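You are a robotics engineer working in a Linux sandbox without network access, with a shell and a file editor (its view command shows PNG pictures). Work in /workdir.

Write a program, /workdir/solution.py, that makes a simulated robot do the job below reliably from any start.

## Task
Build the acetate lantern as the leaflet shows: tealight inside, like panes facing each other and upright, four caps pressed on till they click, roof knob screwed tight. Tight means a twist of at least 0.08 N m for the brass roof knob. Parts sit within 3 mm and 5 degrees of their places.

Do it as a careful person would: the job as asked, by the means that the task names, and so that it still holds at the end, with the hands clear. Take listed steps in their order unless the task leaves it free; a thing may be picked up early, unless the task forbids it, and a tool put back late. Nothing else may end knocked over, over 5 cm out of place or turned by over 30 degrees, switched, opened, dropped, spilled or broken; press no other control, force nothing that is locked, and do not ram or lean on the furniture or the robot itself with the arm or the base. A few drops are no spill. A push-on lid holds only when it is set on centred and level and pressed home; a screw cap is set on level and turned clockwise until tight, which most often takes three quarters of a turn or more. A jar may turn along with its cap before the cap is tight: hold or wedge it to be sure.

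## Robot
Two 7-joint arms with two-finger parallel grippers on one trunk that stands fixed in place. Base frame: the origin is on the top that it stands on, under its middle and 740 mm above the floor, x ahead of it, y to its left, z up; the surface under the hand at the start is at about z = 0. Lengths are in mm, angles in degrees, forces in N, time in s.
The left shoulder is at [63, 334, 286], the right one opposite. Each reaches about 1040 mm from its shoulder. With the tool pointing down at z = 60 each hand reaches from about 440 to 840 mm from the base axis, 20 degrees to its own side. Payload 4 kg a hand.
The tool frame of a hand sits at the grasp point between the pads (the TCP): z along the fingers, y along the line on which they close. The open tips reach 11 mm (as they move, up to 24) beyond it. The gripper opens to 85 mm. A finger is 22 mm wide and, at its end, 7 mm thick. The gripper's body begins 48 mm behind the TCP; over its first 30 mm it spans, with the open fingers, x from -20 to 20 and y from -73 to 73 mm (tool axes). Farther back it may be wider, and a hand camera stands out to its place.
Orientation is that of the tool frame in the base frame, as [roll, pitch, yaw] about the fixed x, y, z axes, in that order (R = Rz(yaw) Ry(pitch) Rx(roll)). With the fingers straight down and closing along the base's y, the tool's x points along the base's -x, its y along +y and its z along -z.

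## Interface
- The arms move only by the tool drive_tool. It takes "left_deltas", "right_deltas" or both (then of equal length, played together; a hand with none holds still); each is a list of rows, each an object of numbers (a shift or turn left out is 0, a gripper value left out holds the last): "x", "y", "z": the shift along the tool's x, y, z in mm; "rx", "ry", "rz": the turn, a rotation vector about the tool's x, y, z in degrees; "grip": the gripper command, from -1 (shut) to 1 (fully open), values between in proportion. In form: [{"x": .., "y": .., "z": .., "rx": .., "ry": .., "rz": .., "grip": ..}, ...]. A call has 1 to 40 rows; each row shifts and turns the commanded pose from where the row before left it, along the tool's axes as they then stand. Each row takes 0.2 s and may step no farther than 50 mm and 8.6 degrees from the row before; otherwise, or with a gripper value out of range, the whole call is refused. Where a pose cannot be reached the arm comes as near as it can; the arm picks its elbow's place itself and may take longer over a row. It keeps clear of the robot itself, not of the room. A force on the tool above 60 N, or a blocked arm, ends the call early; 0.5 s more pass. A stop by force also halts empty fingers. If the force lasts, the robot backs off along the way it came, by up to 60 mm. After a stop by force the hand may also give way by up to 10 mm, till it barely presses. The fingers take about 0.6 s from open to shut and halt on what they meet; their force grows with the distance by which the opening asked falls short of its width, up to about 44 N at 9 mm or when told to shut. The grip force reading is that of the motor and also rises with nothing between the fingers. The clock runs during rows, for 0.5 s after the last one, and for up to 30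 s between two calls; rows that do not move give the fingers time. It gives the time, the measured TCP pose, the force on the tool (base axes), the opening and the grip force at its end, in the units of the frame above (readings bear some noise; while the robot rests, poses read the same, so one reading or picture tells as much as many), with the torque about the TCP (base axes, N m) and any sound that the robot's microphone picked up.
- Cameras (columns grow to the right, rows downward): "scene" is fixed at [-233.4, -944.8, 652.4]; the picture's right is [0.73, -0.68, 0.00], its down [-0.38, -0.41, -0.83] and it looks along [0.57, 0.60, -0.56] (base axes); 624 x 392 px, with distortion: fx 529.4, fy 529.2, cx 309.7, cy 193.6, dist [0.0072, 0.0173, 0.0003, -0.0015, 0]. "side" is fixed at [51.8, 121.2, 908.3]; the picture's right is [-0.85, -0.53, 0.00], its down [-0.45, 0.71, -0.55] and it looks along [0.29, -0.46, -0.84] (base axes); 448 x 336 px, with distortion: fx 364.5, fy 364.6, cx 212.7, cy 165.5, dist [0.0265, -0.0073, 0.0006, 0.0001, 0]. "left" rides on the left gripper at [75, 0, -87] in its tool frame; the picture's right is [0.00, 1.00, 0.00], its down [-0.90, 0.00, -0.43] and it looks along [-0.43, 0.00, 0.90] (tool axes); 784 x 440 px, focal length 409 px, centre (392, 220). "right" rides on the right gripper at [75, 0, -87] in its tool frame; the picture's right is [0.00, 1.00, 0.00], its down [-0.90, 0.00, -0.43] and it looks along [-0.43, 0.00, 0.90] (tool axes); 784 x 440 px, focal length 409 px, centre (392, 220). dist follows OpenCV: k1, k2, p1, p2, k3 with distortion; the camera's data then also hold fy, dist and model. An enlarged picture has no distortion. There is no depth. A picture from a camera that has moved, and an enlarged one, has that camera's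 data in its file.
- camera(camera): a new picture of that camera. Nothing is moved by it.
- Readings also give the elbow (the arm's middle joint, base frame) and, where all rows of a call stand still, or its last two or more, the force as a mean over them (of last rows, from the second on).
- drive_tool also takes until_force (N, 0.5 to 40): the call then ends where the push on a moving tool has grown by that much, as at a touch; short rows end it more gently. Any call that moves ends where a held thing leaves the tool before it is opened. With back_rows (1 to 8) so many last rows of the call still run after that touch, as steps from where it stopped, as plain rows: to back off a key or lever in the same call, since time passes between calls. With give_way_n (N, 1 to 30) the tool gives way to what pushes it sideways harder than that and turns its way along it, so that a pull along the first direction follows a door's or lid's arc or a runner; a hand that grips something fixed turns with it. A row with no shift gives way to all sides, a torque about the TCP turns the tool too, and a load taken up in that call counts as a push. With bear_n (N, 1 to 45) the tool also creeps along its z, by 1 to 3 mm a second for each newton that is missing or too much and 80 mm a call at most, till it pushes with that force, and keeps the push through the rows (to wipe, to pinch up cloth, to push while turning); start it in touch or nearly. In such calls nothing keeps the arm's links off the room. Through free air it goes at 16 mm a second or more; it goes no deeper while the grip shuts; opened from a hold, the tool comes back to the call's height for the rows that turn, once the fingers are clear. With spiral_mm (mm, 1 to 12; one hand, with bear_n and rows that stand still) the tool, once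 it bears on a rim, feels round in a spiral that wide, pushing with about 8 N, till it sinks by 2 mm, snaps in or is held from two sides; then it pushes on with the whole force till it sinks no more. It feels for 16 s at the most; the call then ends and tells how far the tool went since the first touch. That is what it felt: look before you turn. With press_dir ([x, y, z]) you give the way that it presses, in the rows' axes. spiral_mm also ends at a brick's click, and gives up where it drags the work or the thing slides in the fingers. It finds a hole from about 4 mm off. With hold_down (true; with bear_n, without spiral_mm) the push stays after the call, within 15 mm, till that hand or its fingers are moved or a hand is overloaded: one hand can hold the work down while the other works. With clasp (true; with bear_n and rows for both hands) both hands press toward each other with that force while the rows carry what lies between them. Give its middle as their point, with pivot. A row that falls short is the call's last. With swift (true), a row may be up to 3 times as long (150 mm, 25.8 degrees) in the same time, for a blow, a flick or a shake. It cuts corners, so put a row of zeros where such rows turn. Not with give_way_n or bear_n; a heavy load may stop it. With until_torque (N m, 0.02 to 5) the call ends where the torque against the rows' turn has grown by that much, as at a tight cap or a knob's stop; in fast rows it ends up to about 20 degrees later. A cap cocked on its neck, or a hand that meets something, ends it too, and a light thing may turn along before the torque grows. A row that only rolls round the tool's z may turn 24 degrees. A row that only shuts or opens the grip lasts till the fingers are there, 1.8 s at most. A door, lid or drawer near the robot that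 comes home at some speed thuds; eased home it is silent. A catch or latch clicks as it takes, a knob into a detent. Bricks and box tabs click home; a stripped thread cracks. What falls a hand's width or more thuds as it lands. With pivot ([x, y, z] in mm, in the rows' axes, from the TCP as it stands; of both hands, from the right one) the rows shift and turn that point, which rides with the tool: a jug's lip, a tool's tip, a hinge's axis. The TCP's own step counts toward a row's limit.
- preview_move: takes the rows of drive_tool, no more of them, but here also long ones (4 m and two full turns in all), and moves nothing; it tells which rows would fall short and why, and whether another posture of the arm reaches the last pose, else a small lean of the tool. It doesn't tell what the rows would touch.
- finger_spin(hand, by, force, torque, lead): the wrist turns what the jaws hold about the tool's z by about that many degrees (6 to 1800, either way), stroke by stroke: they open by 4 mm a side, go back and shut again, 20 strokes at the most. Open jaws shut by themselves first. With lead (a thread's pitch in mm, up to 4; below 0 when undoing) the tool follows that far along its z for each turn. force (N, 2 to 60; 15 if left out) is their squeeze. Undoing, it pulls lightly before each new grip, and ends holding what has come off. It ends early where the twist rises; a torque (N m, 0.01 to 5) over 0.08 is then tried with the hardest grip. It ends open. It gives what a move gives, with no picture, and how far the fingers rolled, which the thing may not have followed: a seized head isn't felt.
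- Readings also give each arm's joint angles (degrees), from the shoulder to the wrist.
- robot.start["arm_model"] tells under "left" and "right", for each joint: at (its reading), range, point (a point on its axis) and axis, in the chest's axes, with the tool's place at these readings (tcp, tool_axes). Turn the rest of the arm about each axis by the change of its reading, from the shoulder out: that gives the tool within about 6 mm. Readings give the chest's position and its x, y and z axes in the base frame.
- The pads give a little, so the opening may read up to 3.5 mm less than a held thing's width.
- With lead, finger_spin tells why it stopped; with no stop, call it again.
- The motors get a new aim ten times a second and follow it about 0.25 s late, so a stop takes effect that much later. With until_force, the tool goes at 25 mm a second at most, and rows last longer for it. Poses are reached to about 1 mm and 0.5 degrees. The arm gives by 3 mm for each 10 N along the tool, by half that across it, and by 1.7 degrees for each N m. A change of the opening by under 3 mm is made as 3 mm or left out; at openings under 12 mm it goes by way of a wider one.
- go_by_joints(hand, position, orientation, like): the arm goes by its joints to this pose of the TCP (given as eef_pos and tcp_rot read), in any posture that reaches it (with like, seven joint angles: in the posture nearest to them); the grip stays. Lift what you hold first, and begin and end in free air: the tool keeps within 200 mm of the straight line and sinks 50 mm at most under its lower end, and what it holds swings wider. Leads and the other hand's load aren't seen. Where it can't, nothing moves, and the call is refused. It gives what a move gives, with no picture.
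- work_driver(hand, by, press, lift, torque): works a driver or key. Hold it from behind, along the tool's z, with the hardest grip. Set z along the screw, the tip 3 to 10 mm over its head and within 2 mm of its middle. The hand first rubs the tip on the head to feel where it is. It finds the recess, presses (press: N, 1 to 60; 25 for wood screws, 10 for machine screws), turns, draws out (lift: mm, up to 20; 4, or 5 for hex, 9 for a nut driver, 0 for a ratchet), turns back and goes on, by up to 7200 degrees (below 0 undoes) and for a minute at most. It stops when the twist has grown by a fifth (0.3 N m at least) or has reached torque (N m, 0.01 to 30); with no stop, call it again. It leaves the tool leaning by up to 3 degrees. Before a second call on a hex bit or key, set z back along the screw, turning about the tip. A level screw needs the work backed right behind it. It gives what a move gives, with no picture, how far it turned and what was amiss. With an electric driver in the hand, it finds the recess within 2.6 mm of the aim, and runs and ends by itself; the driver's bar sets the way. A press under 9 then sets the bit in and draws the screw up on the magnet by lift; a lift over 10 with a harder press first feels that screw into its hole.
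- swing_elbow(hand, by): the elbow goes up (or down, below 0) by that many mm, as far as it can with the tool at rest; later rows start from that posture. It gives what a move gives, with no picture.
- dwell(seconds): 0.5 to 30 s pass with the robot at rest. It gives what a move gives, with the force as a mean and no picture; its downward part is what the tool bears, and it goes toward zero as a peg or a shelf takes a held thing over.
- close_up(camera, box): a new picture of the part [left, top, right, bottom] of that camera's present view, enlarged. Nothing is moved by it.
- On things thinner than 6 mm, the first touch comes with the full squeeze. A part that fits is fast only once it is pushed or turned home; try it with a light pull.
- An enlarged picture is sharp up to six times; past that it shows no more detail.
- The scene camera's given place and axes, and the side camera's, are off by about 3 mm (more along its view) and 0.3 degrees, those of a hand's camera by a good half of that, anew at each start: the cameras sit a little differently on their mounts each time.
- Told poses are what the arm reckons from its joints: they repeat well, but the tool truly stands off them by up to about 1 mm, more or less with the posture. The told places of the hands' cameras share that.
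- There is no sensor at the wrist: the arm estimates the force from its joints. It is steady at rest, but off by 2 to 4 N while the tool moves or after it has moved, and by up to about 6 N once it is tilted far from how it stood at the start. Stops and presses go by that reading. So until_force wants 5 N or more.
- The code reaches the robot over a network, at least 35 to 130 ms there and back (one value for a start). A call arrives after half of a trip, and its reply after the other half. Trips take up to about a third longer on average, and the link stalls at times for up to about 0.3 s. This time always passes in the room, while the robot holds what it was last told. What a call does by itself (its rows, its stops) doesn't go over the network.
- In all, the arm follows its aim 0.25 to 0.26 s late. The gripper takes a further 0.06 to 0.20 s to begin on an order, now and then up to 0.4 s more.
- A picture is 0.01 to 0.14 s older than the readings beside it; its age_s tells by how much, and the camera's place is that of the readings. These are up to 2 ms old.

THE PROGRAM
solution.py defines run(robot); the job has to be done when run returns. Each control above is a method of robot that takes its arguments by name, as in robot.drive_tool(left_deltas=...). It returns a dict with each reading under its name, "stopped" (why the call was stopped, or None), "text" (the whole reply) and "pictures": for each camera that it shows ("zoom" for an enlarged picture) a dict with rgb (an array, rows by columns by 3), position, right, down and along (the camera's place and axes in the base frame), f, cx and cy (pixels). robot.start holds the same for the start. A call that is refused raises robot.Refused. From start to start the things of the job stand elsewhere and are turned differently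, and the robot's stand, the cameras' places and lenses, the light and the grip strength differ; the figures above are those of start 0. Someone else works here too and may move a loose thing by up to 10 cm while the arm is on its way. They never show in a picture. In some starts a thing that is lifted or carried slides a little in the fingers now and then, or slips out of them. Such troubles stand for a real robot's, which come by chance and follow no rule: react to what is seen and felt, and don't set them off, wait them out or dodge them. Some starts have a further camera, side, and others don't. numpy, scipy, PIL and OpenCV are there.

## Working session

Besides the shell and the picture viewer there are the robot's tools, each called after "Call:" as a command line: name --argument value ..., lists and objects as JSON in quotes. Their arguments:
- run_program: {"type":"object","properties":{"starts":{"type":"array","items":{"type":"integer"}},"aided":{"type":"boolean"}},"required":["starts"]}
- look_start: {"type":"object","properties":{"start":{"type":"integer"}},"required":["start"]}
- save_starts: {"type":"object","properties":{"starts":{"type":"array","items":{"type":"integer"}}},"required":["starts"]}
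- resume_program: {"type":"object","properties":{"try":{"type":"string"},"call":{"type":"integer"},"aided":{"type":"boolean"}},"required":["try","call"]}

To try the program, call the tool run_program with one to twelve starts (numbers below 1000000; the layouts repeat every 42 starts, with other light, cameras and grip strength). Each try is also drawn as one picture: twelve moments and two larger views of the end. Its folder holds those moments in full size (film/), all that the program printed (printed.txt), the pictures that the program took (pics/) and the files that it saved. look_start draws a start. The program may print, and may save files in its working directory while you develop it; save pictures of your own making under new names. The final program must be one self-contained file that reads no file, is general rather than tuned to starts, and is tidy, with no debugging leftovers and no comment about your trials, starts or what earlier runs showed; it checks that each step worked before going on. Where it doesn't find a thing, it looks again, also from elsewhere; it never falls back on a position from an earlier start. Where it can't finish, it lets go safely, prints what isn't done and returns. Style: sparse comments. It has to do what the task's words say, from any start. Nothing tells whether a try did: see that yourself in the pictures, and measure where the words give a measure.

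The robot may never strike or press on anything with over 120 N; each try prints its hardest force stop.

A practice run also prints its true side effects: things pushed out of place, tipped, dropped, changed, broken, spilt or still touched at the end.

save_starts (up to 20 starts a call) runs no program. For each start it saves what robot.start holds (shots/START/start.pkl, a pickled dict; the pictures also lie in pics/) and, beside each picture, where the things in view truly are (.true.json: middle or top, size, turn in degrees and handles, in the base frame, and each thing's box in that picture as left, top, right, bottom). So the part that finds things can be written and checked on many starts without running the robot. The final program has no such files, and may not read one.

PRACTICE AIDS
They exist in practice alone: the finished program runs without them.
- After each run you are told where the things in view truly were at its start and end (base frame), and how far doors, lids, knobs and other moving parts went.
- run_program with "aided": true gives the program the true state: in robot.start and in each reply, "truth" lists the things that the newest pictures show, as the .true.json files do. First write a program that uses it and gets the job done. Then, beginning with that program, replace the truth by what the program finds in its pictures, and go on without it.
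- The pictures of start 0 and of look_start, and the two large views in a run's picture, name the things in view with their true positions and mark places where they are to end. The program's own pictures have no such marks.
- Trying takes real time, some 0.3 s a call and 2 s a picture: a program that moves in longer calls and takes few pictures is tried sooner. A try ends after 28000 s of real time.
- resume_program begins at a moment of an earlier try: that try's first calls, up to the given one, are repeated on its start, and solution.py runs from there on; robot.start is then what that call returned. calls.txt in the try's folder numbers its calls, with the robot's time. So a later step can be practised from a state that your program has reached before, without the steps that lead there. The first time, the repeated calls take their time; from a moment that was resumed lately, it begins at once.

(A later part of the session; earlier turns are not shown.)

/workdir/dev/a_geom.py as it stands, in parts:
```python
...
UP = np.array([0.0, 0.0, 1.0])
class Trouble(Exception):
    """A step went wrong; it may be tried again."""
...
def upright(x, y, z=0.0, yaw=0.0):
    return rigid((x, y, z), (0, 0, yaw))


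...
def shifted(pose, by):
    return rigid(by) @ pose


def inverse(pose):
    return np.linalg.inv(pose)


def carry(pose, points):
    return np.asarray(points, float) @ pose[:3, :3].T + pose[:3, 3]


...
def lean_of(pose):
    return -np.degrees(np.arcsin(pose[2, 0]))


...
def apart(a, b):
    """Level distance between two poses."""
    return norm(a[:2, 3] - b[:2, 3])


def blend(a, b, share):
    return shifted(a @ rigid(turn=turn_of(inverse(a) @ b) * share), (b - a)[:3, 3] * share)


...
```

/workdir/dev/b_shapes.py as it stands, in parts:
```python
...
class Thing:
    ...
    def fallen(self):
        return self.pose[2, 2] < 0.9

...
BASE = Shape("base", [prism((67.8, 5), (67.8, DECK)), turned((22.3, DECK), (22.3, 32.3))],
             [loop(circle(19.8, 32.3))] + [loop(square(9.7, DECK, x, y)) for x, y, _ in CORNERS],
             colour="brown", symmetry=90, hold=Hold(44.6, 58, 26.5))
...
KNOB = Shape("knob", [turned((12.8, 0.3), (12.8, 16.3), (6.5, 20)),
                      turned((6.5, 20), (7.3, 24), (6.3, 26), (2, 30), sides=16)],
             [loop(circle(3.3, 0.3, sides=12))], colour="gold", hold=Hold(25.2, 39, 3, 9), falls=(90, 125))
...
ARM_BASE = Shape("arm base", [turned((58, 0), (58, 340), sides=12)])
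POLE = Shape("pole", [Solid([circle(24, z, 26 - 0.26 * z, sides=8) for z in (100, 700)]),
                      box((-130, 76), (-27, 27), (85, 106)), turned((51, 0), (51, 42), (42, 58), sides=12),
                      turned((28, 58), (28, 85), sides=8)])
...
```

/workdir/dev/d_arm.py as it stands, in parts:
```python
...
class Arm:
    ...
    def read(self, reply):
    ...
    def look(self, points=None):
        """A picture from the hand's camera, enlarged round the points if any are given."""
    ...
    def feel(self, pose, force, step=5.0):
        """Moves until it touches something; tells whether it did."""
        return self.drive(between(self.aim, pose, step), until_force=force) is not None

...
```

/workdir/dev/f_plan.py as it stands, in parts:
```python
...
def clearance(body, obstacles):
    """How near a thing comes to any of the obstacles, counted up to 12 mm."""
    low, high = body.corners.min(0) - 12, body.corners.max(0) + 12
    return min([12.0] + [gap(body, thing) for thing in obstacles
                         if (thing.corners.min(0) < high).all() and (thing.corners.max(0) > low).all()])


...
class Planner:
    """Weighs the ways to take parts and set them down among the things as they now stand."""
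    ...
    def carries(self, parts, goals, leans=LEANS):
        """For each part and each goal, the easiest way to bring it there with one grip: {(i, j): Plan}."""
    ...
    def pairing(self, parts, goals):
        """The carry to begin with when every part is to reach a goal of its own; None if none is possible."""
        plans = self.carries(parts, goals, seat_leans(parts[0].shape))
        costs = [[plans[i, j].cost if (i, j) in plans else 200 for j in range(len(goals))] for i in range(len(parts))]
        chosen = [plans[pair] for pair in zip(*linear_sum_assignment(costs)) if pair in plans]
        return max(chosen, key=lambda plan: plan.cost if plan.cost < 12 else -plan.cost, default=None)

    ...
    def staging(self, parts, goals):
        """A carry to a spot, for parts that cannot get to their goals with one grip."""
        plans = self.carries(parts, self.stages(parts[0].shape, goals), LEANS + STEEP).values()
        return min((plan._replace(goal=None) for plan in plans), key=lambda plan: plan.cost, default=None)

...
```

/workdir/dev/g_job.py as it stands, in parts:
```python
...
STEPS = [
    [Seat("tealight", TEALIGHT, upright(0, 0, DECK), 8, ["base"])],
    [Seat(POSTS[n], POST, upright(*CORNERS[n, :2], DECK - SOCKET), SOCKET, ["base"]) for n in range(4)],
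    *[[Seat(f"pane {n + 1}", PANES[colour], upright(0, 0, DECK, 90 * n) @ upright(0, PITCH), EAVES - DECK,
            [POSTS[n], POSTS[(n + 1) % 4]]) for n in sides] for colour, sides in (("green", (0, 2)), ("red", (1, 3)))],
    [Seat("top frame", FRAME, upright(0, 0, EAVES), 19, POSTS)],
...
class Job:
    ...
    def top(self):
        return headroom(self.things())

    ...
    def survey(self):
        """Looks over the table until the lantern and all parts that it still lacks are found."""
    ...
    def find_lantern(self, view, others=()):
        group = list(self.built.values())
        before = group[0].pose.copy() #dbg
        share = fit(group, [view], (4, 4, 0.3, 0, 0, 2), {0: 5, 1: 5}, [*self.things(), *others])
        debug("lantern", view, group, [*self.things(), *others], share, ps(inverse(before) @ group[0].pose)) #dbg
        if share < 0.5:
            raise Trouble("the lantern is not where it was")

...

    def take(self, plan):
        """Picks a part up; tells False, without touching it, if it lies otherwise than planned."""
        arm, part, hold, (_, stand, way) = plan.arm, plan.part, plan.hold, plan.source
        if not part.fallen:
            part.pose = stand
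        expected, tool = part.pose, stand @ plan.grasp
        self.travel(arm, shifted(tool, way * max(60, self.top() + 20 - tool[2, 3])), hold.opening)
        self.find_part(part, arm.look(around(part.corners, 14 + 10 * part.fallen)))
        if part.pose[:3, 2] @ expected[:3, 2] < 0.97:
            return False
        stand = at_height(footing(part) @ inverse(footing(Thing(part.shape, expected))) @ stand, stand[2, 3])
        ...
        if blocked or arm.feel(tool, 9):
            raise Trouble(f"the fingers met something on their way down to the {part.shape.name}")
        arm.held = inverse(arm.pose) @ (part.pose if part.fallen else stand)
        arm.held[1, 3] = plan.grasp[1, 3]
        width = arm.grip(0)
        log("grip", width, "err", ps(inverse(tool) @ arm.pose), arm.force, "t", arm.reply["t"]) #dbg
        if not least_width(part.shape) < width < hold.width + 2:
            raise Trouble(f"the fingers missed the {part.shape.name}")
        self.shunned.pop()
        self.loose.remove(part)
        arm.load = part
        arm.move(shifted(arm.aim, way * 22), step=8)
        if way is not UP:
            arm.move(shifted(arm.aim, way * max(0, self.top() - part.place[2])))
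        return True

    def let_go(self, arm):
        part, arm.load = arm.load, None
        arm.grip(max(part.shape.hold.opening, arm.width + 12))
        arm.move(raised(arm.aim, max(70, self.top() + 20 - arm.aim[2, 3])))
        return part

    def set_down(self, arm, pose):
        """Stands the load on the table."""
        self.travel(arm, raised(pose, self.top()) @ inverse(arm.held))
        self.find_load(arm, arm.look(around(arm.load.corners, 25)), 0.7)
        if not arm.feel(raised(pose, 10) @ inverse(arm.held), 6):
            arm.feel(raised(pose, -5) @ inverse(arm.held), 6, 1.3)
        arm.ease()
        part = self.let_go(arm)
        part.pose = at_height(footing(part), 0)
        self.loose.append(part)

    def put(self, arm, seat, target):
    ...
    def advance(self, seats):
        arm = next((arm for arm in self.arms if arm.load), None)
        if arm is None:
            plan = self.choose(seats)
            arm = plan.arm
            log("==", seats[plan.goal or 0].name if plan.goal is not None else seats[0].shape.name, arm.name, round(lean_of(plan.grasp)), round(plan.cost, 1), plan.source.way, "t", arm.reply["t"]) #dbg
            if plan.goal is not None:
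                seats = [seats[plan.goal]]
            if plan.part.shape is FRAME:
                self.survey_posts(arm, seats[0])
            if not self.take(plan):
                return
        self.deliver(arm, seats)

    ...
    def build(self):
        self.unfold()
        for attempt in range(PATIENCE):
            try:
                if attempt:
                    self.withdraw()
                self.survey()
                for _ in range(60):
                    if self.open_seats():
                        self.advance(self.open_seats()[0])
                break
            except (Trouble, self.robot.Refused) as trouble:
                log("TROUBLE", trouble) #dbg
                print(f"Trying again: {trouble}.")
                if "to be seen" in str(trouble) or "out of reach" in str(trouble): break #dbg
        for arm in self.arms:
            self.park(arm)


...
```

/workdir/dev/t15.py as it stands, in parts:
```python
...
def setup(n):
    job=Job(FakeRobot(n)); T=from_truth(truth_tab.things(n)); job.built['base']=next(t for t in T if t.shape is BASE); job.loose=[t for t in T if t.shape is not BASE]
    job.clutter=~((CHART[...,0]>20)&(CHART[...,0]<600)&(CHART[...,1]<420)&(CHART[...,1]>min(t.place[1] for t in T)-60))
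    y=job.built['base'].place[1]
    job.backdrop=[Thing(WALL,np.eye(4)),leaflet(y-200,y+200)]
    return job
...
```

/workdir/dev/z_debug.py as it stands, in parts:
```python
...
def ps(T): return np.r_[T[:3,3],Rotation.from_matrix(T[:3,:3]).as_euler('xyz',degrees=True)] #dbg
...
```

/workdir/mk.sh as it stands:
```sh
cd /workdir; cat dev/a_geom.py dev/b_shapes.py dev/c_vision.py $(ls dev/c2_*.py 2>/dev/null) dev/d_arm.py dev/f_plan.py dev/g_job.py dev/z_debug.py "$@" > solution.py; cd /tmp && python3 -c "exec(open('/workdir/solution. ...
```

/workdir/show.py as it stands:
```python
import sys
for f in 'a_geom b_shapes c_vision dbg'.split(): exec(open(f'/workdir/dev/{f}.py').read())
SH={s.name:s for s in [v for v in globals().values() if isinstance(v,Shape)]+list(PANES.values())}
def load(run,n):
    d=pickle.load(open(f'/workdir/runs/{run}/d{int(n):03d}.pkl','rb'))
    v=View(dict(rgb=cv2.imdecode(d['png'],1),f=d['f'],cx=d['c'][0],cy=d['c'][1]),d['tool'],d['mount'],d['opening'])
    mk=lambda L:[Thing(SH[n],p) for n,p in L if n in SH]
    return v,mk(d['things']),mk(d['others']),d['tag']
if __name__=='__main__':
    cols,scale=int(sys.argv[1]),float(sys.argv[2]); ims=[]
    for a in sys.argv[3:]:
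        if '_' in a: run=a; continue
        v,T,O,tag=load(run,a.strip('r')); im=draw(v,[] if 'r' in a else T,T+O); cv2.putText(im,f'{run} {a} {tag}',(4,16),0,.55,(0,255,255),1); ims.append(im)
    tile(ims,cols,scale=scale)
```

View /tmp/m.png

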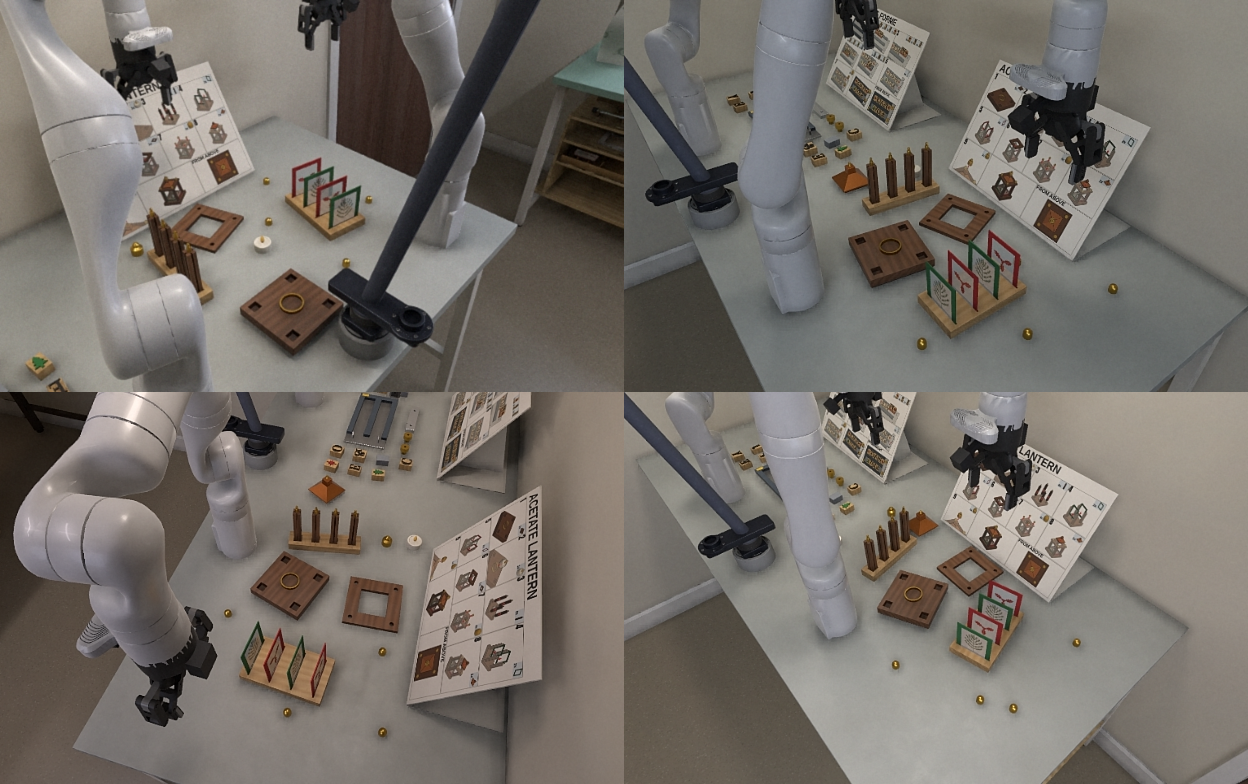

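```bash
cd /workdir && python3 - <<'EOF'
p='/workdir/dev/g_job.py'; s=open(p).read()
s=s.replace('''    def take(self, plan):
        """Picks a part up; tells False, without touching it, if it lies otherwise than planned."""
''','''    def seize(self, plan):
        """Grips a part; tells False, without touching it, if it lies otherwise than planned."""
''')
s=s.replace('''        self.shunned.pop()
        self.loose.remove(part)
        arm.load = part
        arm.move(shifted(arm.aim, way * 22), step=8)
        if way is not UP:
            arm.move(shifted(arm.aim, way * max(0, self.top() - part.place[2])))
        return True
''','''        self.shunned.pop()
        arm.load = part
        return True

    def lift(self, arm, way):
        self.loose.remove(arm.load)
        arm.move(shifted(arm.aim, way * 22), step=8)
        if way is not UP:
            arm.move(shifted(arm.aim, way * max(0, self.top() - arm.load.place[2])))

    def make_room(self):
        """Slides the empty base a little if, where it stands, some part could not be fitted."""
        base, planner = self.built["base"], self.planner()
        place = planner.better_place(base, [step for step in STEPS if step[0].shape is not KNOB])
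        plan = place is not None and planner.carries([base], [place]).get((0, 0))
        if plan:
            log("== slide base", ps(base.pose), ps(place), plan.arm.name, round(lean_of(plan.grasp))) #dbg
            move = place @ inverse(base.pose)
            self.seize(plan)
            blocked = plan.arm.feel(move @ plan.arm.aim, 12)
            self.let_go(plan.arm)
            self.find_lantern(plan.arm.look())
            if blocked:
                raise Trouble("the base does not slide")
''')
s=s.replace('''            if not self.take(plan):
                return
''','''            if not self.seize(plan):
                return
            self.lift(arm, plan.source.way)
''')
s=s.replace('''                self.survey()
                for _''','''                self.survey()
                if len(self.built) == 1 and not any(arm.load for arm in self.arms):
                    self.make_room()
                for _''')
open(p,'w').write(s)
p='/workdir/dev/f_plan.py'; s=open(p).read()
s+='''
    def rehearse(self, base, place, steps):
        """The cost of the hardest carry of the job, with the base moved to that place."""
        things, worst = [thing for thing in self.obstacles if thing is not base] + [Thing(BASE, place)], 0.0
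        for seats in steps:
            shape, goals = seats[0].shape, [place @ seat.pose for seat in seats]
            parts = [thing for thing in things if thing.shape is shape and not thing.fallen]
            while parts and goals:
                planner = Planner(self.arms, things, self.clutter, [])
                plan = planner.pairing(parts, goals) or planner.staging(parts, goals)
                if plan is None:
                    return np.inf
                parts.remove(plan.part)
                things[things.index(plan.part)] = Thing(shape, goals.pop(plan.goal or 0))
                worst = max(worst, plan.cost * (plan.goal is not None))
        return worst

    def better_place(self, base, steps):
        """A place near by to which the base can slide, if the job cannot be done where it stands; else None."""
        if self.rehearse(base, base.pose, steps) < np.inf:
            return None
        others = [thing for thing in self.obstacles if thing is not base]
        least, places = min(6.0, clearance(base, others) - 0.5), []
        for reach, heading, yaw in itertools.product((0, 25, 45, 75), range(0, 360, 30), (0, 25, -25)):
            place = shifted(base.pose @ upright(0, 0, 0, yaw), carry(upright(0, 0, 0, heading), (reach, 0, 0)))
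            way = [Thing(BASE, blend(base.pose, place, share)) for share in (0.3, 0.6, 1)]
            if (reach or not heading) and all(clearance(thing, others) > least for thing in way):
                room = min(apart(thing.pose, place) for thing in others if thing.shape in (ARM_BASE, POLE))
                places.append((room - 60 * (reach > 45) - abs(yaw) / 10, place))
        costs = [(self.rehearse(base, place, steps) + 5 * (apart(place, base.pose) > 46), place)
                 for _, place in sorted(places, key=lambda entry: -entry[0])[:8]]
        log("   places", np.array([[c, *ps(inverse(base.pose) @ p)[[0, 1, 5]]] for c, p in costs])) #dbg
        cost, place = min(costs, key=lambda entry: entry[0], default=(np.inf, None))
        return place if cost < np.inf else None
'''
open(p,'w').write(s)
EOF
cat > dev/t16.py <<'EOF'
exec(open('/workdir/dev/t15.py').read().split("if __name__")[0])
def log(*a): print(*a)
for n in map(int,sys.argv[1:]):
    job=setup(n); t0=time.time(); P=job.planner(); b=job.built['base']; pl=P.better_place(b,STEPS[:-1]); print(n,ps(b.pose),pl is not None and ps(pl),pl is not None and P.carries([b],[pl]).get((0,0))[:2],time.time()-t0)
EOF
python3 dev/t16.py 3 & python3 dev/t16.py 30 33; wait
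```

```text
   places [[ 12.16 -15.39 -42.29  25.  ]
 [ 21.25 -34.47 -28.93  -0.  ]
 [ 12.34 -34.47 -28.93  25.  ]
 [ 28.68  -8.55 -23.49  -0.  ]
 [ 15.58  42.29 -15.39  -0.  ]
 [ 14.44   4.34 -24.62  25.  ]
 [ 13.92  -8.55 -23.49  25.  ]
 [ 13.26  -8.55 -23.49 -25.  ]]
30 [ 253. -347.    0.    0.    0.   80.] [ 291.97 -369.5     0.      0.      0.    105.  ] (np.float64(7.670686384030686), <__main__.Arm object at 0x7fdae78a2f90>) 44.235177993774414
   places [[ 16.15   9.36  44.02  -0.  ]
 [ 11.74   9.36  44.02  25.  ]
 [ 15.12  30.11  33.44  -0.  ]
 [ 11.92 -13.91  42.8   25.  ]
 [ 11.82  30.11  33.44  25.  ]
 [ 17.02  30.11  33.44 -25.  ]
 [   inf -33.44  30.11  -0.  ]
 [ 14.02 -33.44  30.11  25.  ]]
33 [ 229. -418.    0.    0.    0. -108.] [ 267.97 -440.5     0.      0.      0.    -83.  ] (np.float64(9.255956205411758), <__main__.Arm object at 0x7fdae7355480>) 38.20629119873047
   places [[  8.46  21.82 -39.36   0.  ]
 [  8.22  -0.79 -44.99   0.  ]
 [  8.59  21.82 -39.36  25.  ]
 [  9.03  21.82 -39.36 -25.  ]
 [  8.31  -0.79 -44.99  25.  ]
 [  8.83  -0.79 -44.99 -25.  ]
 [  8.96  38.57 -23.18   0.  ]
 [  8.81  38.57 -23.18  25.  ]]
3 [132.  53.   0.   0.   0.  91.] [177.  53.   0.   0.   0.  91.] (np.float64(6.948087998173021), <__main__.Arm object at 0x7f7b95aa6e90>) 92.42462062835693
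```

```bash
cd /workdir && sh mk.sh
```

```text
(no output)
```

Call:
run_program --starts '[0,3,15,30]'

```text
start 0: the program crashed; ended at 115 s after 55 calls; force stops 0; side effects: none; picture: runs/024_start0/film.png
truly, at the start (base frame, mm): lantern base middle [311.0, -371.0, 17.0], turned -95.0 degrees; lantern post middle [177.0, -250.0, 72.0], turned -91.0 degrees; lantern post middle [223.0, -250.0, 72.0], turned -91.0 degrees; lantern post middle [269.0, -251.0, 72.0], turned -91.0 degrees; lantern post middle [315.0, -251.0, 72.0], turned -91.0 degrees; battery tealight middle [308.0, 1.0, 18.0], turned 151.0 degrees; green lantern pane middle [280.0, -515.0, 55.0], turned -89.0 degrees; green lantern pane middle [184.0, -517.0, 55.0], turned -89.0 degrees; red lantern pane middle [232.0, -516.0, 55.0], turned -89.0 degrees; red lantern pane middle [328.0, -515.0, 55.0], turned -89.0 degrees; lantern top frame middle [467.0, -413.0, 5.0], turned -88.0 degrees; copper lantern roof middle [480.0, -3.0, 31.0], turned -105.0 degrees; gold post cap middle [317.0, -653.0, 9.0], turned -7.0 degrees; gold post cap middle [432.0, -629.0, 9.0], turned -112.0 degrees; gold post cap middle [404.0, -541.0, 9.0], turned 169.0 degrees; gold post cap middle [184.0, -334.0, 9.0], turned -127.0 degrees
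truly, at the end (base frame, mm): lantern base middle [311.0, -371.0, 17.0], turned -95.0 degrees; lantern post middle [177.0, -250.0, 72.0], turned -91.0 degrees; lantern post middle [223.0, -250.0, 72.0], turned -91.0 degrees; lantern post middle [269.0, -251.0, 72.0], turned -91.0 degrees; lantern post middle [315.0, -251.0, 72.0], turned -91.0 degrees; battery tealight middle [311.0, -371.0, 44.0], turned 76.0 degrees; green lantern pane middle [280.0, -515.0, 55.0], turned -89.0 degrees; green lantern pane middle [184.0, -517.0, 55.0], turned -89.0 degrees; red lantern pane middle [232.0, -516.0, 55.0], turned -89.0 degrees; red lantern pane middle [328.0, -515.0, 55.0], turned -89.0 degrees; lantern top frame middle [467.0, -413.0, 5.0], turned -88.0 degrees; copper lantern roof middle [480.0, -3.0, 31.0], turned -105.0 degrees; gold post cap middle [317.0, -653.0, 9.0], turned -7.0 degrees; gold post cap middle [432.0, -629.0, 9.0], turned -112.0 degrees; gold post cap middle [404.0, -541.0, 9.0], turned 169.0 degrees; gold post cap middle [184.0, -334.0, 9.0], turned -127.0 degrees
Traceback (most recent call last):
  File "solution.py", line 1577, in run
    Job(robot).build()
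    ~~~~~~~~~~~~~~~~^^
  File "solution.py", line 1566, in build
    self.advance(self.open_seats()[0])
    ~~~~~~~~~~~~^^^^^^^^^^^^^^^^^^^^^^
  File "solution.py", line 1543, in advance
    if not self.seize(plan):
           ~~~~~~~~~~^^^^^^
  File "solution.py", line 1362, in seize
    self.find_part(part, arm.look(around(part.corners, 14 + 10 * part.fallen)))
    ~~~~~~~~~~~~~~^^^^^^^^^^^^^^^^^^^^^^^^^^^^^^^^^^^^^^^^^^^^^^^^^^^^^^^^^^^^^
  File "solution.py", line 1280, in find_part
    turns = range(0, 360, 24) if shape is not POST else [0] * part.fallen
                                                        ~~~~^~~~~~~~~~~~~
TypeError: can't multiply sequence by non-int of type 'numpy.bool'

start 3: the program ran to its end; ended at 977 s after 504 calls; force stops 0; side effects: none; picture: runs/024_start3/film.png
truly, at the start (base frame, mm): lantern base middle [132.0, 53.0, 17.0], turned 91.0 degrees; lantern post middle [295.0, 147.0, 72.0], turned -95.0 degrees; lantern post middle [341.0, 143.0, 72.0], turned -95.0 degrees; lantern post middle [387.0, 139.0, 72.0], turned -95.0 degrees; lantern post middle [433.0, 135.0, 72.0], turned -95.0 degrees; battery tealight middle [307.0, -34.0, 18.0], turned 76.0 degrees; green lantern pane middle [314.0, -221.0, 55.0], turned -101.0 degrees; green lantern pane middle [220.0, -203.0, 55.0], turned -101.0 degrees; red lantern pane middle [267.0, -212.0, 55.0], turned -101.0 degrees; red lantern pane middle [361.0, -230.0, 55.0], turned -101.0 degrees; lantern top frame middle [450.0, 10.0, 5.0], turned -70.0 degrees; copper lantern roof middle [333.0, 244.0, 31.0], turned -55.0 degrees; gold post cap middle [240.0, -324.0, 9.0], turned 175.0 degrees; gold post cap middle [358.0, -99.0, 9.0], turned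 -18.0 degrees; gold post cap middle [141.0, -116.0, 9.0], turned -11.0 degrees; gold post cap middle [482.0, -208.0, 9.0], turned 120.0 degrees
truly, at the end (base frame, mm): lantern base middle [169.0, 56.0, 17.0], turned 82.0 degrees; lantern post middle [115.0, 16.0, 80.0], turned -8.0 degrees; lantern post middle [210.0, 1.0, 80.0], turned -9.0 degrees; lantern post middle [224.0, 96.0, 80.0], turned -98.0 degrees; lantern post middle [129.0, 111.0, 80.0], turned -8.0 degrees; battery tealight middle [169.0, 57.0, 44.0], turned 87.0 degrees; green lantern pane middle [177.0, 104.0, 76.0], turned 171.0 degrees; green lantern pane middle [162.0, 8.0, 76.0], turned -9.0 degrees; red lantern pane middle [217.0, 48.0, 76.0], turned -99.0 degrees; red lantern pane middle [122.0, 64.0, 76.0], turned -99.0 degrees; lantern top frame middle [170.0, 56.0, 133.0], turned -9.0 degrees; copper lantern roof middle [170.0, 56.0, 162.0], turned -11.0 degrees; gold post cap middle [210.0, 1.0, 147.0], turned 101.0 degrees; gold post cap middle [115.0, 16.0, 147.0], turned 5.0 degrees; gold post cap middle [224.0, 96.0, 147.0], turned 21.0 degrees; gold post cap middle [129.0, 110.0, 147.0], turned 141.0 degrees
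Trying again: the lantern is not where it was.
Trying again: the fingers met something on their way down to the top frame.

start 15: the program crashed; ended at 188 s after 102 calls; force stops 0; side effects: none; picture: runs/024_start15/film.png
truly, at the start (base frame, mm): lantern base middle [321.0, -7.0, 17.0], turned -88.0 degrees; lantern post middle [154.0, 137.0, 72.0], turned -101.0 degrees; lantern post middle [199.0, 128.0, 72.0], turned -101.0 degrees; lantern post middle [245.0, 119.0, 72.0], turned -101.0 degrees; lantern post middle [290.0, 111.0, 72.0], turned -101.0 degrees; battery tealight middle [132.0, -30.0, 18.0], turned 155.0 degrees; green lantern pane middle [412.0, -162.0, 55.0], turned -78.0 degrees; green lantern pane middle [318.0, -182.0, 55.0], turned -78.0 degrees; red lantern pane middle [365.0, -172.0, 55.0], turned -78.0 degrees; red lantern pane middle [459.0, -152.0, 55.0], turned -78.0 degrees; lantern top frame middle [470.0, -15.0, 5.0], turned -90.0 degrees; copper lantern roof middle [481.0, 327.0, 31.0], turned -86.0 degrees; gold post cap middle [178.0, -98.0, 9.0], turned 39.0 degrees; gold post cap middle [165.0, -321.0, 9.0], turned 115.0 degrees; gold post cap middle [244.0, -355.0, 9.0], turned -11.0 degrees; gold post cap middle [189.0, -195.0, 9.0], turned 86.0 degrees
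truly, at the end (base frame, mm): lantern base middle [321.0, -7.0, 17.0], turned -88.0 degrees; lantern post middle [154.0, 137.0, 72.0], turned -101.0 degrees; lantern post middle [274.0, -56.0, 80.0], turned 2.0 degrees; lantern post middle [245.0, 119.0, 72.0], turned -101.0 degrees; lantern post middle [272.0, 40.0, 80.0], turned 2.0 degrees; battery tealight middle [321.0, -7.0, 44.0], turned 157.0 degrees; green lantern pane middle [412.0, -162.0, 55.0], turned -78.0 degrees; green lantern pane middle [318.0, -182.0, 55.0], turned -78.0 degrees; red lantern pane middle [365.0, -172.0, 55.0], turned -78.0 degrees; red lantern pane middle [459.0, -152.0, 55.0], turned -78.0 degrees; lantern top frame middle [470.0, -15.0, 5.0], turned -90.0 degrees; copper lantern roof middle [481.0, 327.0, 31.0], turned -86.0 degrees; gold post cap middle [178.0, -98.0, 9.0], turned 39.0 degrees; gold post cap middle [165.0, -321.0, 9.0], turned 115.0 degrees; gold post cap middle [244.0, -355.0, 9.0], turned -11.0 degrees; gold post cap middle [189.0, -195.0, 9.0], turned 86.0 degrees
Traceback (most recent call last):
  File "solution.py", line 1577, in run
    Job(robot).build()
    ~~~~~~~~~~~~~~~~^^
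  File "solution.py", line 1566, in build
    self.advance(self.open_seats()[0])
    ~~~~~~~~~~~~^^^^^^^^^^^^^^^^^^^^^^
  File "solution.py", line 1543, in advance
    if not self.seize(plan):
           ~~~~~~~~~~^^^^^^
  File "solution.py", line 1362, in seize
    self.find_part(part, arm.look(around(part.corners, 14 + 10 * part.fallen)))
    ~~~~~~~~~~~~~~^^^^^^^^^^^^^^^^^^^^^^^^^^^^^^^^^^^^^^^^^^^^^^^^^^^^^^^^^^^^^
  File "solution.py", line 1280, in find_part
    turns = range(0, 360, 24) if shape is not POST else [0] * part.fallen
                                                        ~~~~^~~~~~~~~~~~~
TypeError: can't multiply sequence by non-int of type 'numpy.bool'

start 30: the program crashed; ended at 143 s after 68 calls; force stops 0; side effects: none; picture: runs/024_start30/film.png
truly, at the start (base frame, mm): lantern base middle [253.0, -347.0, 17.0], turned 80.0 degrees; lantern post middle [309.0, -184.0, 72.0], turned -96.0 degrees; lantern post middle [354.0, -190.0, 72.0], turned -96.0 degrees; lantern post middle [400.0, -195.0, 72.0], turned -96.0 degrees; lantern post middle [446.0, -200.0, 72.0], turned -96.0 degrees; battery tealight middle [460.0, -119.0, 18.0], turned 21.0 degrees; green lantern pane middle [342.0, -530.0, 55.0], turned -90.0 degrees; green lantern pane middle [246.0, -530.0, 55.0], turned -90.0 degrees; red lantern pane middle [294.0, -530.0, 55.0], turned -90.0 degrees; red lantern pane middle [390.0, -530.0, 55.0], turned -90.0 degrees; lantern top frame middle [441.0, -330.0, 5.0], turned 113.0 degrees; copper lantern roof middle [312.0, -61.0, 31.0], turned 177.0 degrees; gold post cap middle [451.0, -512.0, 9.0], turned -71.0 degrees; gold post cap middle [343.0, -653.0, 9.0], turned 172.0 degrees; gold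 post cap middle [550.0, -672.0, 9.0], turned 141.0 degrees; gold post cap middle [182.0, -564.0, 9.0], turned 103.0 degrees
truly, at the end (base frame, mm): lantern base middle [291.0, -368.0, 17.0], turned 103.0 degrees; lantern post middle [309.0, -184.0, 72.0], turned -96.0 degrees; lantern post middle [354.0, -190.0, 72.0], turned -96.0 degrees; lantern post middle [400.0, -195.0, 72.0], turned -96.0 degrees; lantern post middle [446.0, -200.0, 72.0], turned -96.0 degrees; battery tealight middle [291.0, -368.0, 44.0], turned 84.0 degrees; green lantern pane middle [342.0, -530.0, 55.0], turned -90.0 degrees; green lantern pane middle [246.0, -530.0, 55.0], turned -90.0 degrees; red lantern pane middle [294.0, -530.0, 55.0], turned -90.0 degrees; red lantern pane middle [390.0, -530.0, 55.0], turned -90.0 degrees; lantern top frame middle [441.0, -330.0, 5.0], turned 113.0 degrees; copper lantern roof middle [312.0, -61.0, 31.0], turned 177.0 degrees; gold post cap middle [451.0, -512.0, 9.0], turned -71.0 degrees; gold post cap middle [343.0, -653.0, 9.0], turned 172.0 degrees; gold post cap middle [550.0, -672.0, 9.0], turned 141.0 degrees; gold post cap middle [182.0, -564.0, 9.0], turned 103.0 degrees
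Traceback (most recent call last):
  File "solution.py", line 1577, in run
    Job(robot).build()
    ~~~~~~~~~~~~~~~~^^
  File "solution.py", line 1566, in build
    self.advance(self.open_seats()[0])
    ~~~~~~~~~~~~^^^^^^^^^^^^^^^^^^^^^^
  File "solution.py", line 1543, in advance
    if not self.seize(plan):
           ~~~~~~~~~~^^^^^^
  File "solution.py", line 1362, in seize
    self.find_part(part, arm.look(around(part.corners, 14 + 10 * part.fallen)))
    ~~~~~~~~~~~~~~^^^^^^^^^^^^^^^^^^^^^^^^^^^^^^^^^^^^^^^^^^^^^^^^^^^^^^^^^^^^^
  File "solution.py", line 1280, in find_part
    turns = range(0, 360, 24) if shape is not POST else [0] * part.fallen
                                                        ~~~~^~~~~~~~~~~~~
TypeError: can't multiply sequence by non-int of type 'numpy.bool'
```

```bash
cd /workdir && sed -i 's/return self.pose\[2, 2\] < 0.9/return bool(self.pose[2, 2] < 0.9)/' dev/b_shapes.py && grep -v "cand" runs/024_start3/log.txt | grep -n -A14 -B8 "slide base\|TROUBLE" | cut -c1-190 | head -70; echo ......; grep -v cand runs/024_start3/log.txt | grep -A22 "== knob" | cut -c1-900
```

```text
1-STOCK missing [] []
2-   places [9.02 39.35 21.83 -0.00 8.72 44.99 -0.77 -0.00 9.08 39.35 21.83 25.00 8.88 39.35 21.83 -25.00 8.79 44.99 -0.77 25.00 8.63 44.99 -0.77 -25.00 9.19 23.17 38.58 -0.00 9.37 23.17 38.
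3:== slide base [132.61 52.17 0.00 0.00 -0.00 0.98] [177.61 52.17 0.00 0.00 -0.00 -24.02] right 15
4-  1 take base 0.97 0.92 [-0.53 0.70 -0.25 0.00 -0.00 -0.01] [1.25]
5-grip 44.40 err [-0.15 0.08 -0.79 0.02 -0.20 0.07] [-0.30 0.30 0.80] t 84.60
6-  2 lantern base 0.39 [-4.89 -0.22 0.06 -0.00 0.00 0.73]
7:TROUBLE the lantern is not where it was
8-MISS right [1.11 -1.55 -3.00 0.34 0.40 -0.09] [-105.70 -17.40 -28.90 102.80 -15.70 71.30 18.70]
9-   lantern [169.27 56.10 -0.61 0.00 0.20 -22.51] 0.58
10-   lantern [169.57 55.61 -0.63 0.01 0.20 -8.45] 1.00
11-   lantern [158.48 -20.75 -0.62 -0.01 0.20 -8.26] 0.26
12-STOCK missing [] []
13-== tealight right 8 5.90 [0.00 0.00 1.00] t 123.90
14-  3 take tealight 0.99 0.73 [-0.11 0.05 -1.59 0.00 0.00 -0.00] [1.21]
15-grip 36.70 err [0.51 0.30 0.25 0.07 0.10 -0.20] [1.20 -0.30 0.00] t 165.50
16-  4 lantern base 0.99 [-0.19 -0.23 0.60 0.00 -0.00 -0.07]
17-  5 load tealight 0.97 [-0.01 -0.07 -1.63 0.01 -0.28 -0.00] [0.97] t 174.80
18-  6 near base 0.93 [0.04 0.22 0.00 -0.00 -0.00 0.04]
19-sight [-0.31 0.44 14.70 0.11 -0.28 0.07]
20-poise [0.10 0.47 10.70 0.11 -0.28 0.07] [-0.50 0.20 -1.40]
21-enter False [0.33 0.56 2.80 0.11 -0.18 0.07] [0.50 0.80 0.50]
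--
136-  66 check red pane 1.00 0.52 [-0.00 0.48 0.00 -0.01 -0.00 0.03]
137-== top frame right 0 4.20 [0.00 0.00 1.00] t 437.10
138-  67 lantern base 0.97 [-0.05 0.01 -0.01 -0.00 0.00 -0.19]
139-  68 guide post 0.95 [-0.11 -0.17 0.00 -0.12 0.01 -0.37]
140-  69 guide post 0.91 [-0.20 -0.07 -0.00 -0.04 0.04 0.27]
141-  70 guide post 0.90 [-0.28 -0.01 0.00 0.04 -0.01 0.58]
142-  71 guide post 0.94 [-0.82 -0.05 0.00 0.01 0.09 -0.11]
143-  72 take top frame 0.99 0.94 [-0.10 0.39 -0.90 0.00 -0.00 0.17] [1.27]
144:TROUBLE the fingers met something on their way down to the top frame
145-   lantern [169.55 55.35 0.18 0.01 0.20 -8.64] 0.94
146-   lantern [169.54 55.34 0.20 -0.00 0.20 -8.63] 0.93
147-STOCK missing [] []
148-== top frame right 8 4.10 [0.00 0.00 1.00] t 541.20
149-  73 lantern base 0.97 [-0.50 0.27 0.02 -0.00 0.00 -0.11]
150-  74 guide post 0.93 [-0.12 -0.10 0.00 -0.03 0.03 0.03]
151-  75 guide post 0.92 [0.01 0.03 -0.00 -0.01 -0.04 0.10]
152-  76 guide post 0.88 [-0.26 0.14 -0.00 0.07 0.04 0.38]
153-  77 guide post 0.94 [-0.16 0.11 -0.00 0.06 0.06 -0.07]
154-  78 take top frame 1.00 0.94 [-0.08 0.68 -0.47 0.00 0.00 0.02] [1.28]
155-grip 30.70 err [0.10 0.22 -1.17 -0.10 0.30 0.02] [-2.00 -0.90 2.40] t 581.90
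156-  79 lantern base 0.95 [0.36 -0.15 -0.16 -0.00 -0.00 0.03]
157-  80 guide post 0.94 [-0.05 0.13 0.00 0.05 0.03 -0.28]
158-  81 guide post 0.91 [-0.08 -0.01 0.00 0.03 0.04 0.20]
......
== knob right 0 6.80 [0.00 0.00 1.00] t 801.30
  123 take knob 0.85 0.92 [0.22 0.84 -0.52 -0.00 0.00 -0.00] [1.13]
grip 25.70 err [0.09 -0.57 0.29 0.20 0.00 -0.20] [0.50 0.00 0.80] t 818.20
  124 lantern base 0.88 [-0.36 0.22 0.22 0.00 0.00 -0.01]
  125 guide roof 0.88 [-0.04 -0.05 0.00 -0.05 -0.02 0.00]
  126 load knob 0.66 [0.48 -0.07 -0.70 -0.00 -0.07 -0.00] [0.66 0.62 0.62 0.12 0.17 0.17 0.20 0.17 0.22] t 828.30
  127 near roof 0.88 [0.17 -0.11 0.00 0.00 0.00 0.08]
sight [0.78 -0.08 18.58 0.10 -0.07 -0.26]
poise [0.50 0.40 14.08 -0.10 0.13 0.14] [-0.10 0.10 -2.60]
enter False [0.29 -0.11 7.28 -0.10 0.03 0.14] [-1.00 0.60 2.50]
seat True [0.48 -0.05 7.28 -0.10 0.03 0.14] [-0.90 1.20 0.00]
knob on [0.48 -0.05 7.28 -0.10 0.03 0.14] [-0.90 1.20 0.00]
spin [-1.06 -0.67 5.78 0.50 -0.07 -159.77] None 0]]|fingers rolled: 880.0|strokes: 6 t: 895.3|left_eef_pos: [222.8, 611.0, 409.7]|left_tcp_rot: [-180.0, -22.1, 59.7]|left_ft_force: [1.3, -1.3, 1.3]|left_mean force: [1.33, -1.24, 1.26]|left_ft_torque: [0.22, 0.26, 0.1]|left_width: 84.7|left_finger_force: 0.1|left_joint angles: [11.3, -26.2, 40.1, 105.0, 28.6, 76.7, -33.3]|left_elbow:
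spin [-0.11 -0.34 6.28 -0.20 -0.47 -159.56] None 0]]|fingers rolled: 900.0|strokes: 6 t: 967.0|left_eef_pos: [222.8, 611.0, 409.7]|left_tcp_rot: [-180.0, -22.1, 59.7]|left_ft_force: [1.3, -1.3, 1.3]|left_mean force: [1.24, -1.29, 1.31]|left_ft_torque: [0.22, 0.25, 0.08]|left_width: 84.7|left_finger_force: 0.1|left_joint angles: [11.3, -26.1, 40.0, 105.0, 28.5, 76.7, -33.3]|left_elbow
  128 lantern base 0.86 [0.82 0.61 0.44 0.00 -0.00 -2.21]
  129 check knob 0.66 0.89 [0.14 0.09 0.03 0.01 -0.02 -0.00]
```

View /workdir/runs/024_start3/film.png

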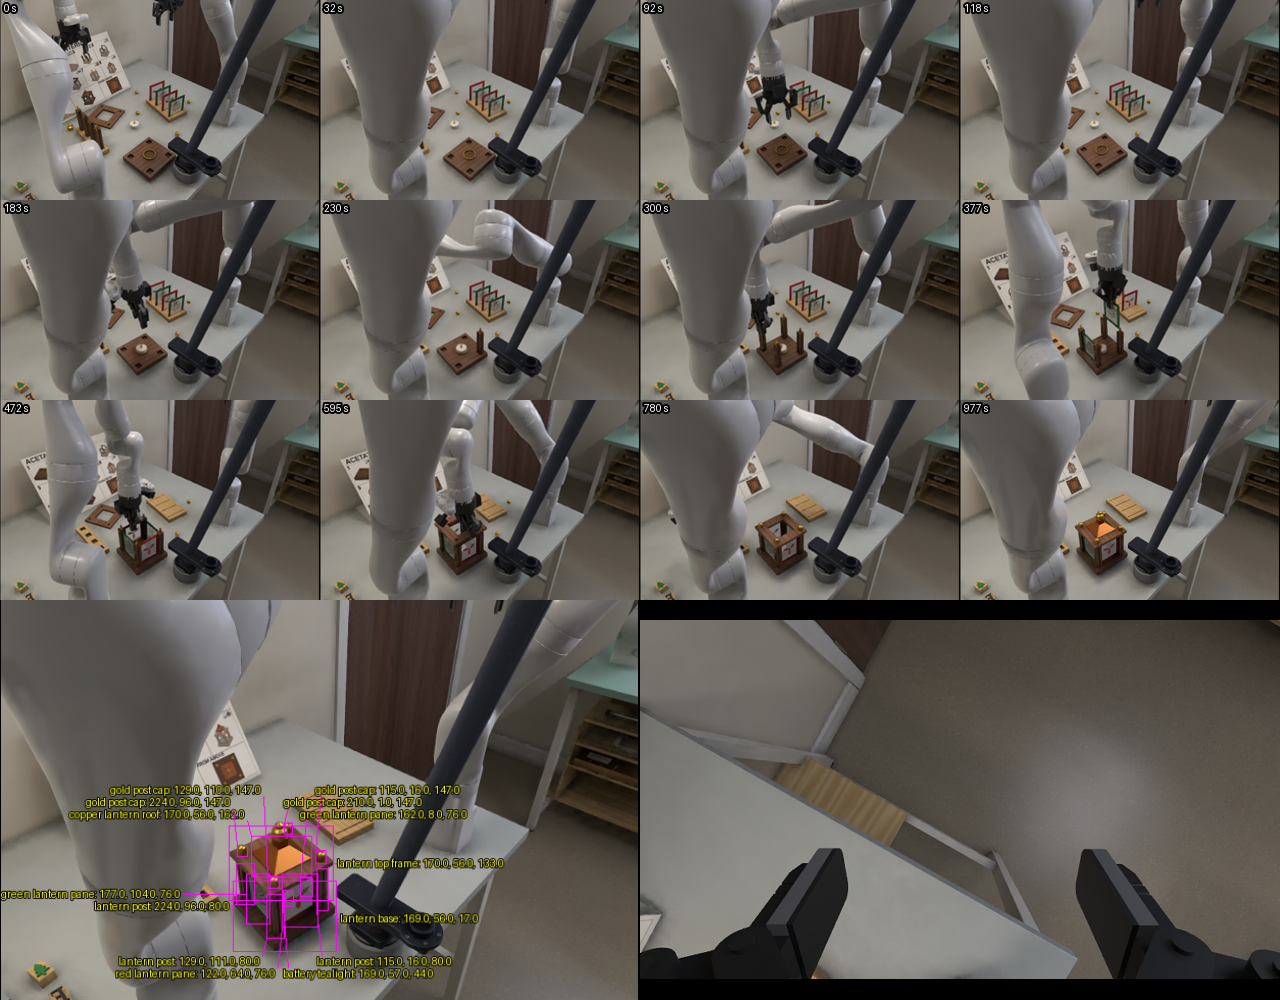

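```bash
cd /workdir && ls runs/024_start3 | grep -v pkl; tail -22 runs/024_start3/calls.txt | cut -c1-260; python3 show.py 2 0.8 024_start3 123 126 r129 129
```

```text
calls.txt
film
film.png
log.txt
pics
printed.txt
solution.py
483 814.9 s drive_tool
484 817.0 s drive_tool
485 818.2 s drive_tool
486 819.3 s drive_tool
487 823.1 s drive_tool
488 824.2 s dwell
489 824.4 s close_up
490 825.7 s drive_tool
491 827.2 s drive_tool
492 828.3 s dwell
493 828.3 s close_up
494 829.6 s drive_tool
495 831.5 s drive_tool
496 832.9 s drive_tool
497 895.3 s finger_spin
498 967.0 s finger_spin
499 968.0 s drive_tool
500 968.9 s drive_tool
501 970.0 s dwell
502 970.0 s close_up
503 971.1 s drive_tool
504 976.9 s drive_tool
```

View /tmp/m.png

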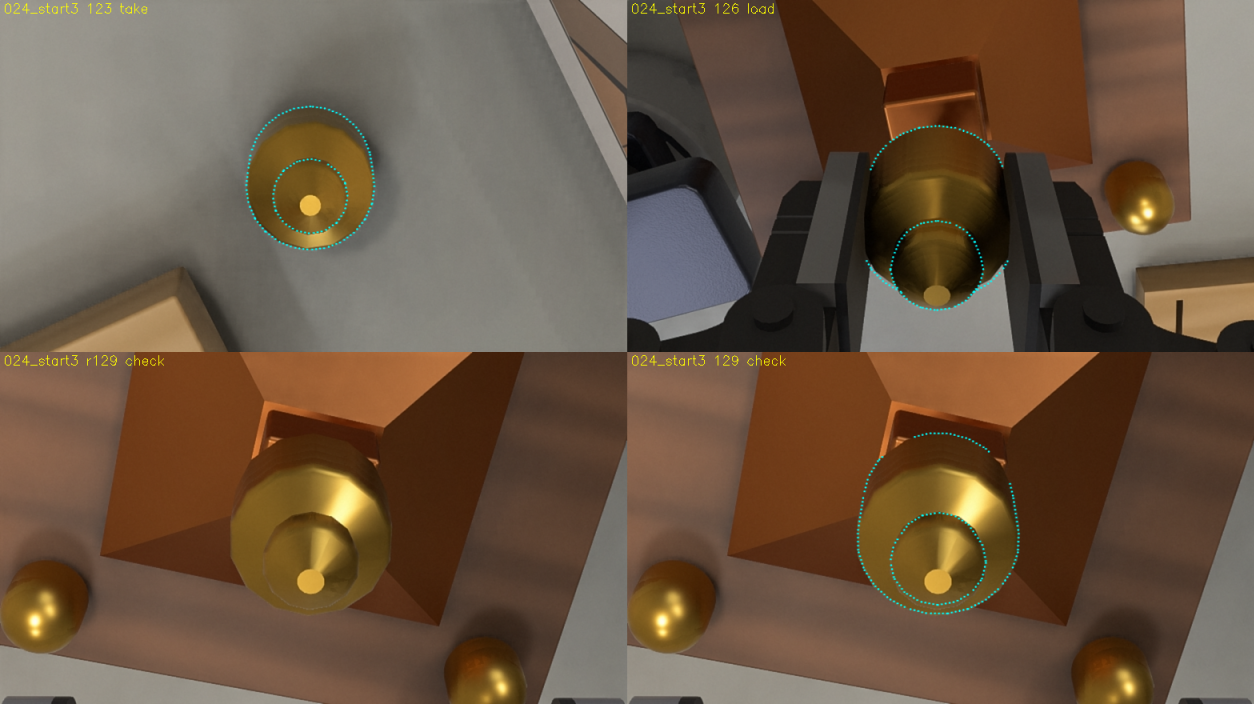

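```bash
cd /workdir && cat > solution.py <<'EOF'
import numpy as np
def run(robot):
    def show(r,tag):
        t=[l for l in r['text'].split('\n') if not l.startswith(('left_','right_joint','right_elbow','chest'))]
        print(tag,' | '.join(t))
    def truth():
        r=robot.close_up(camera='right',box=[330,150,454,260])
        for t in r.get('truth',[]):
            if 'knob' in t['name'] or 'roof' in t['name'] or 'base' in t['name']: print('   ',{k:v for k,v in t.items() if k not in('box','size')})
    show(robot.dwell(seconds=0.5),'start'); truth()
    for i in range(6):
        r=robot.drive_tool(right_deltas=[{'rz':10}]*3,bear_n=4); 
        print(i,r['right_eef_pos'],r['right_tcp_rot'],r['right_ft_force'],r['right_ft_torque'],r['stopped'])
    truth()
    for i in range(4):
        r=robot.finger_spin(hand='right',by=180,force=20,torque=0.15,lead=1.5); show(r,'spin'); truth()
EOF
```

```text
(no output)
```

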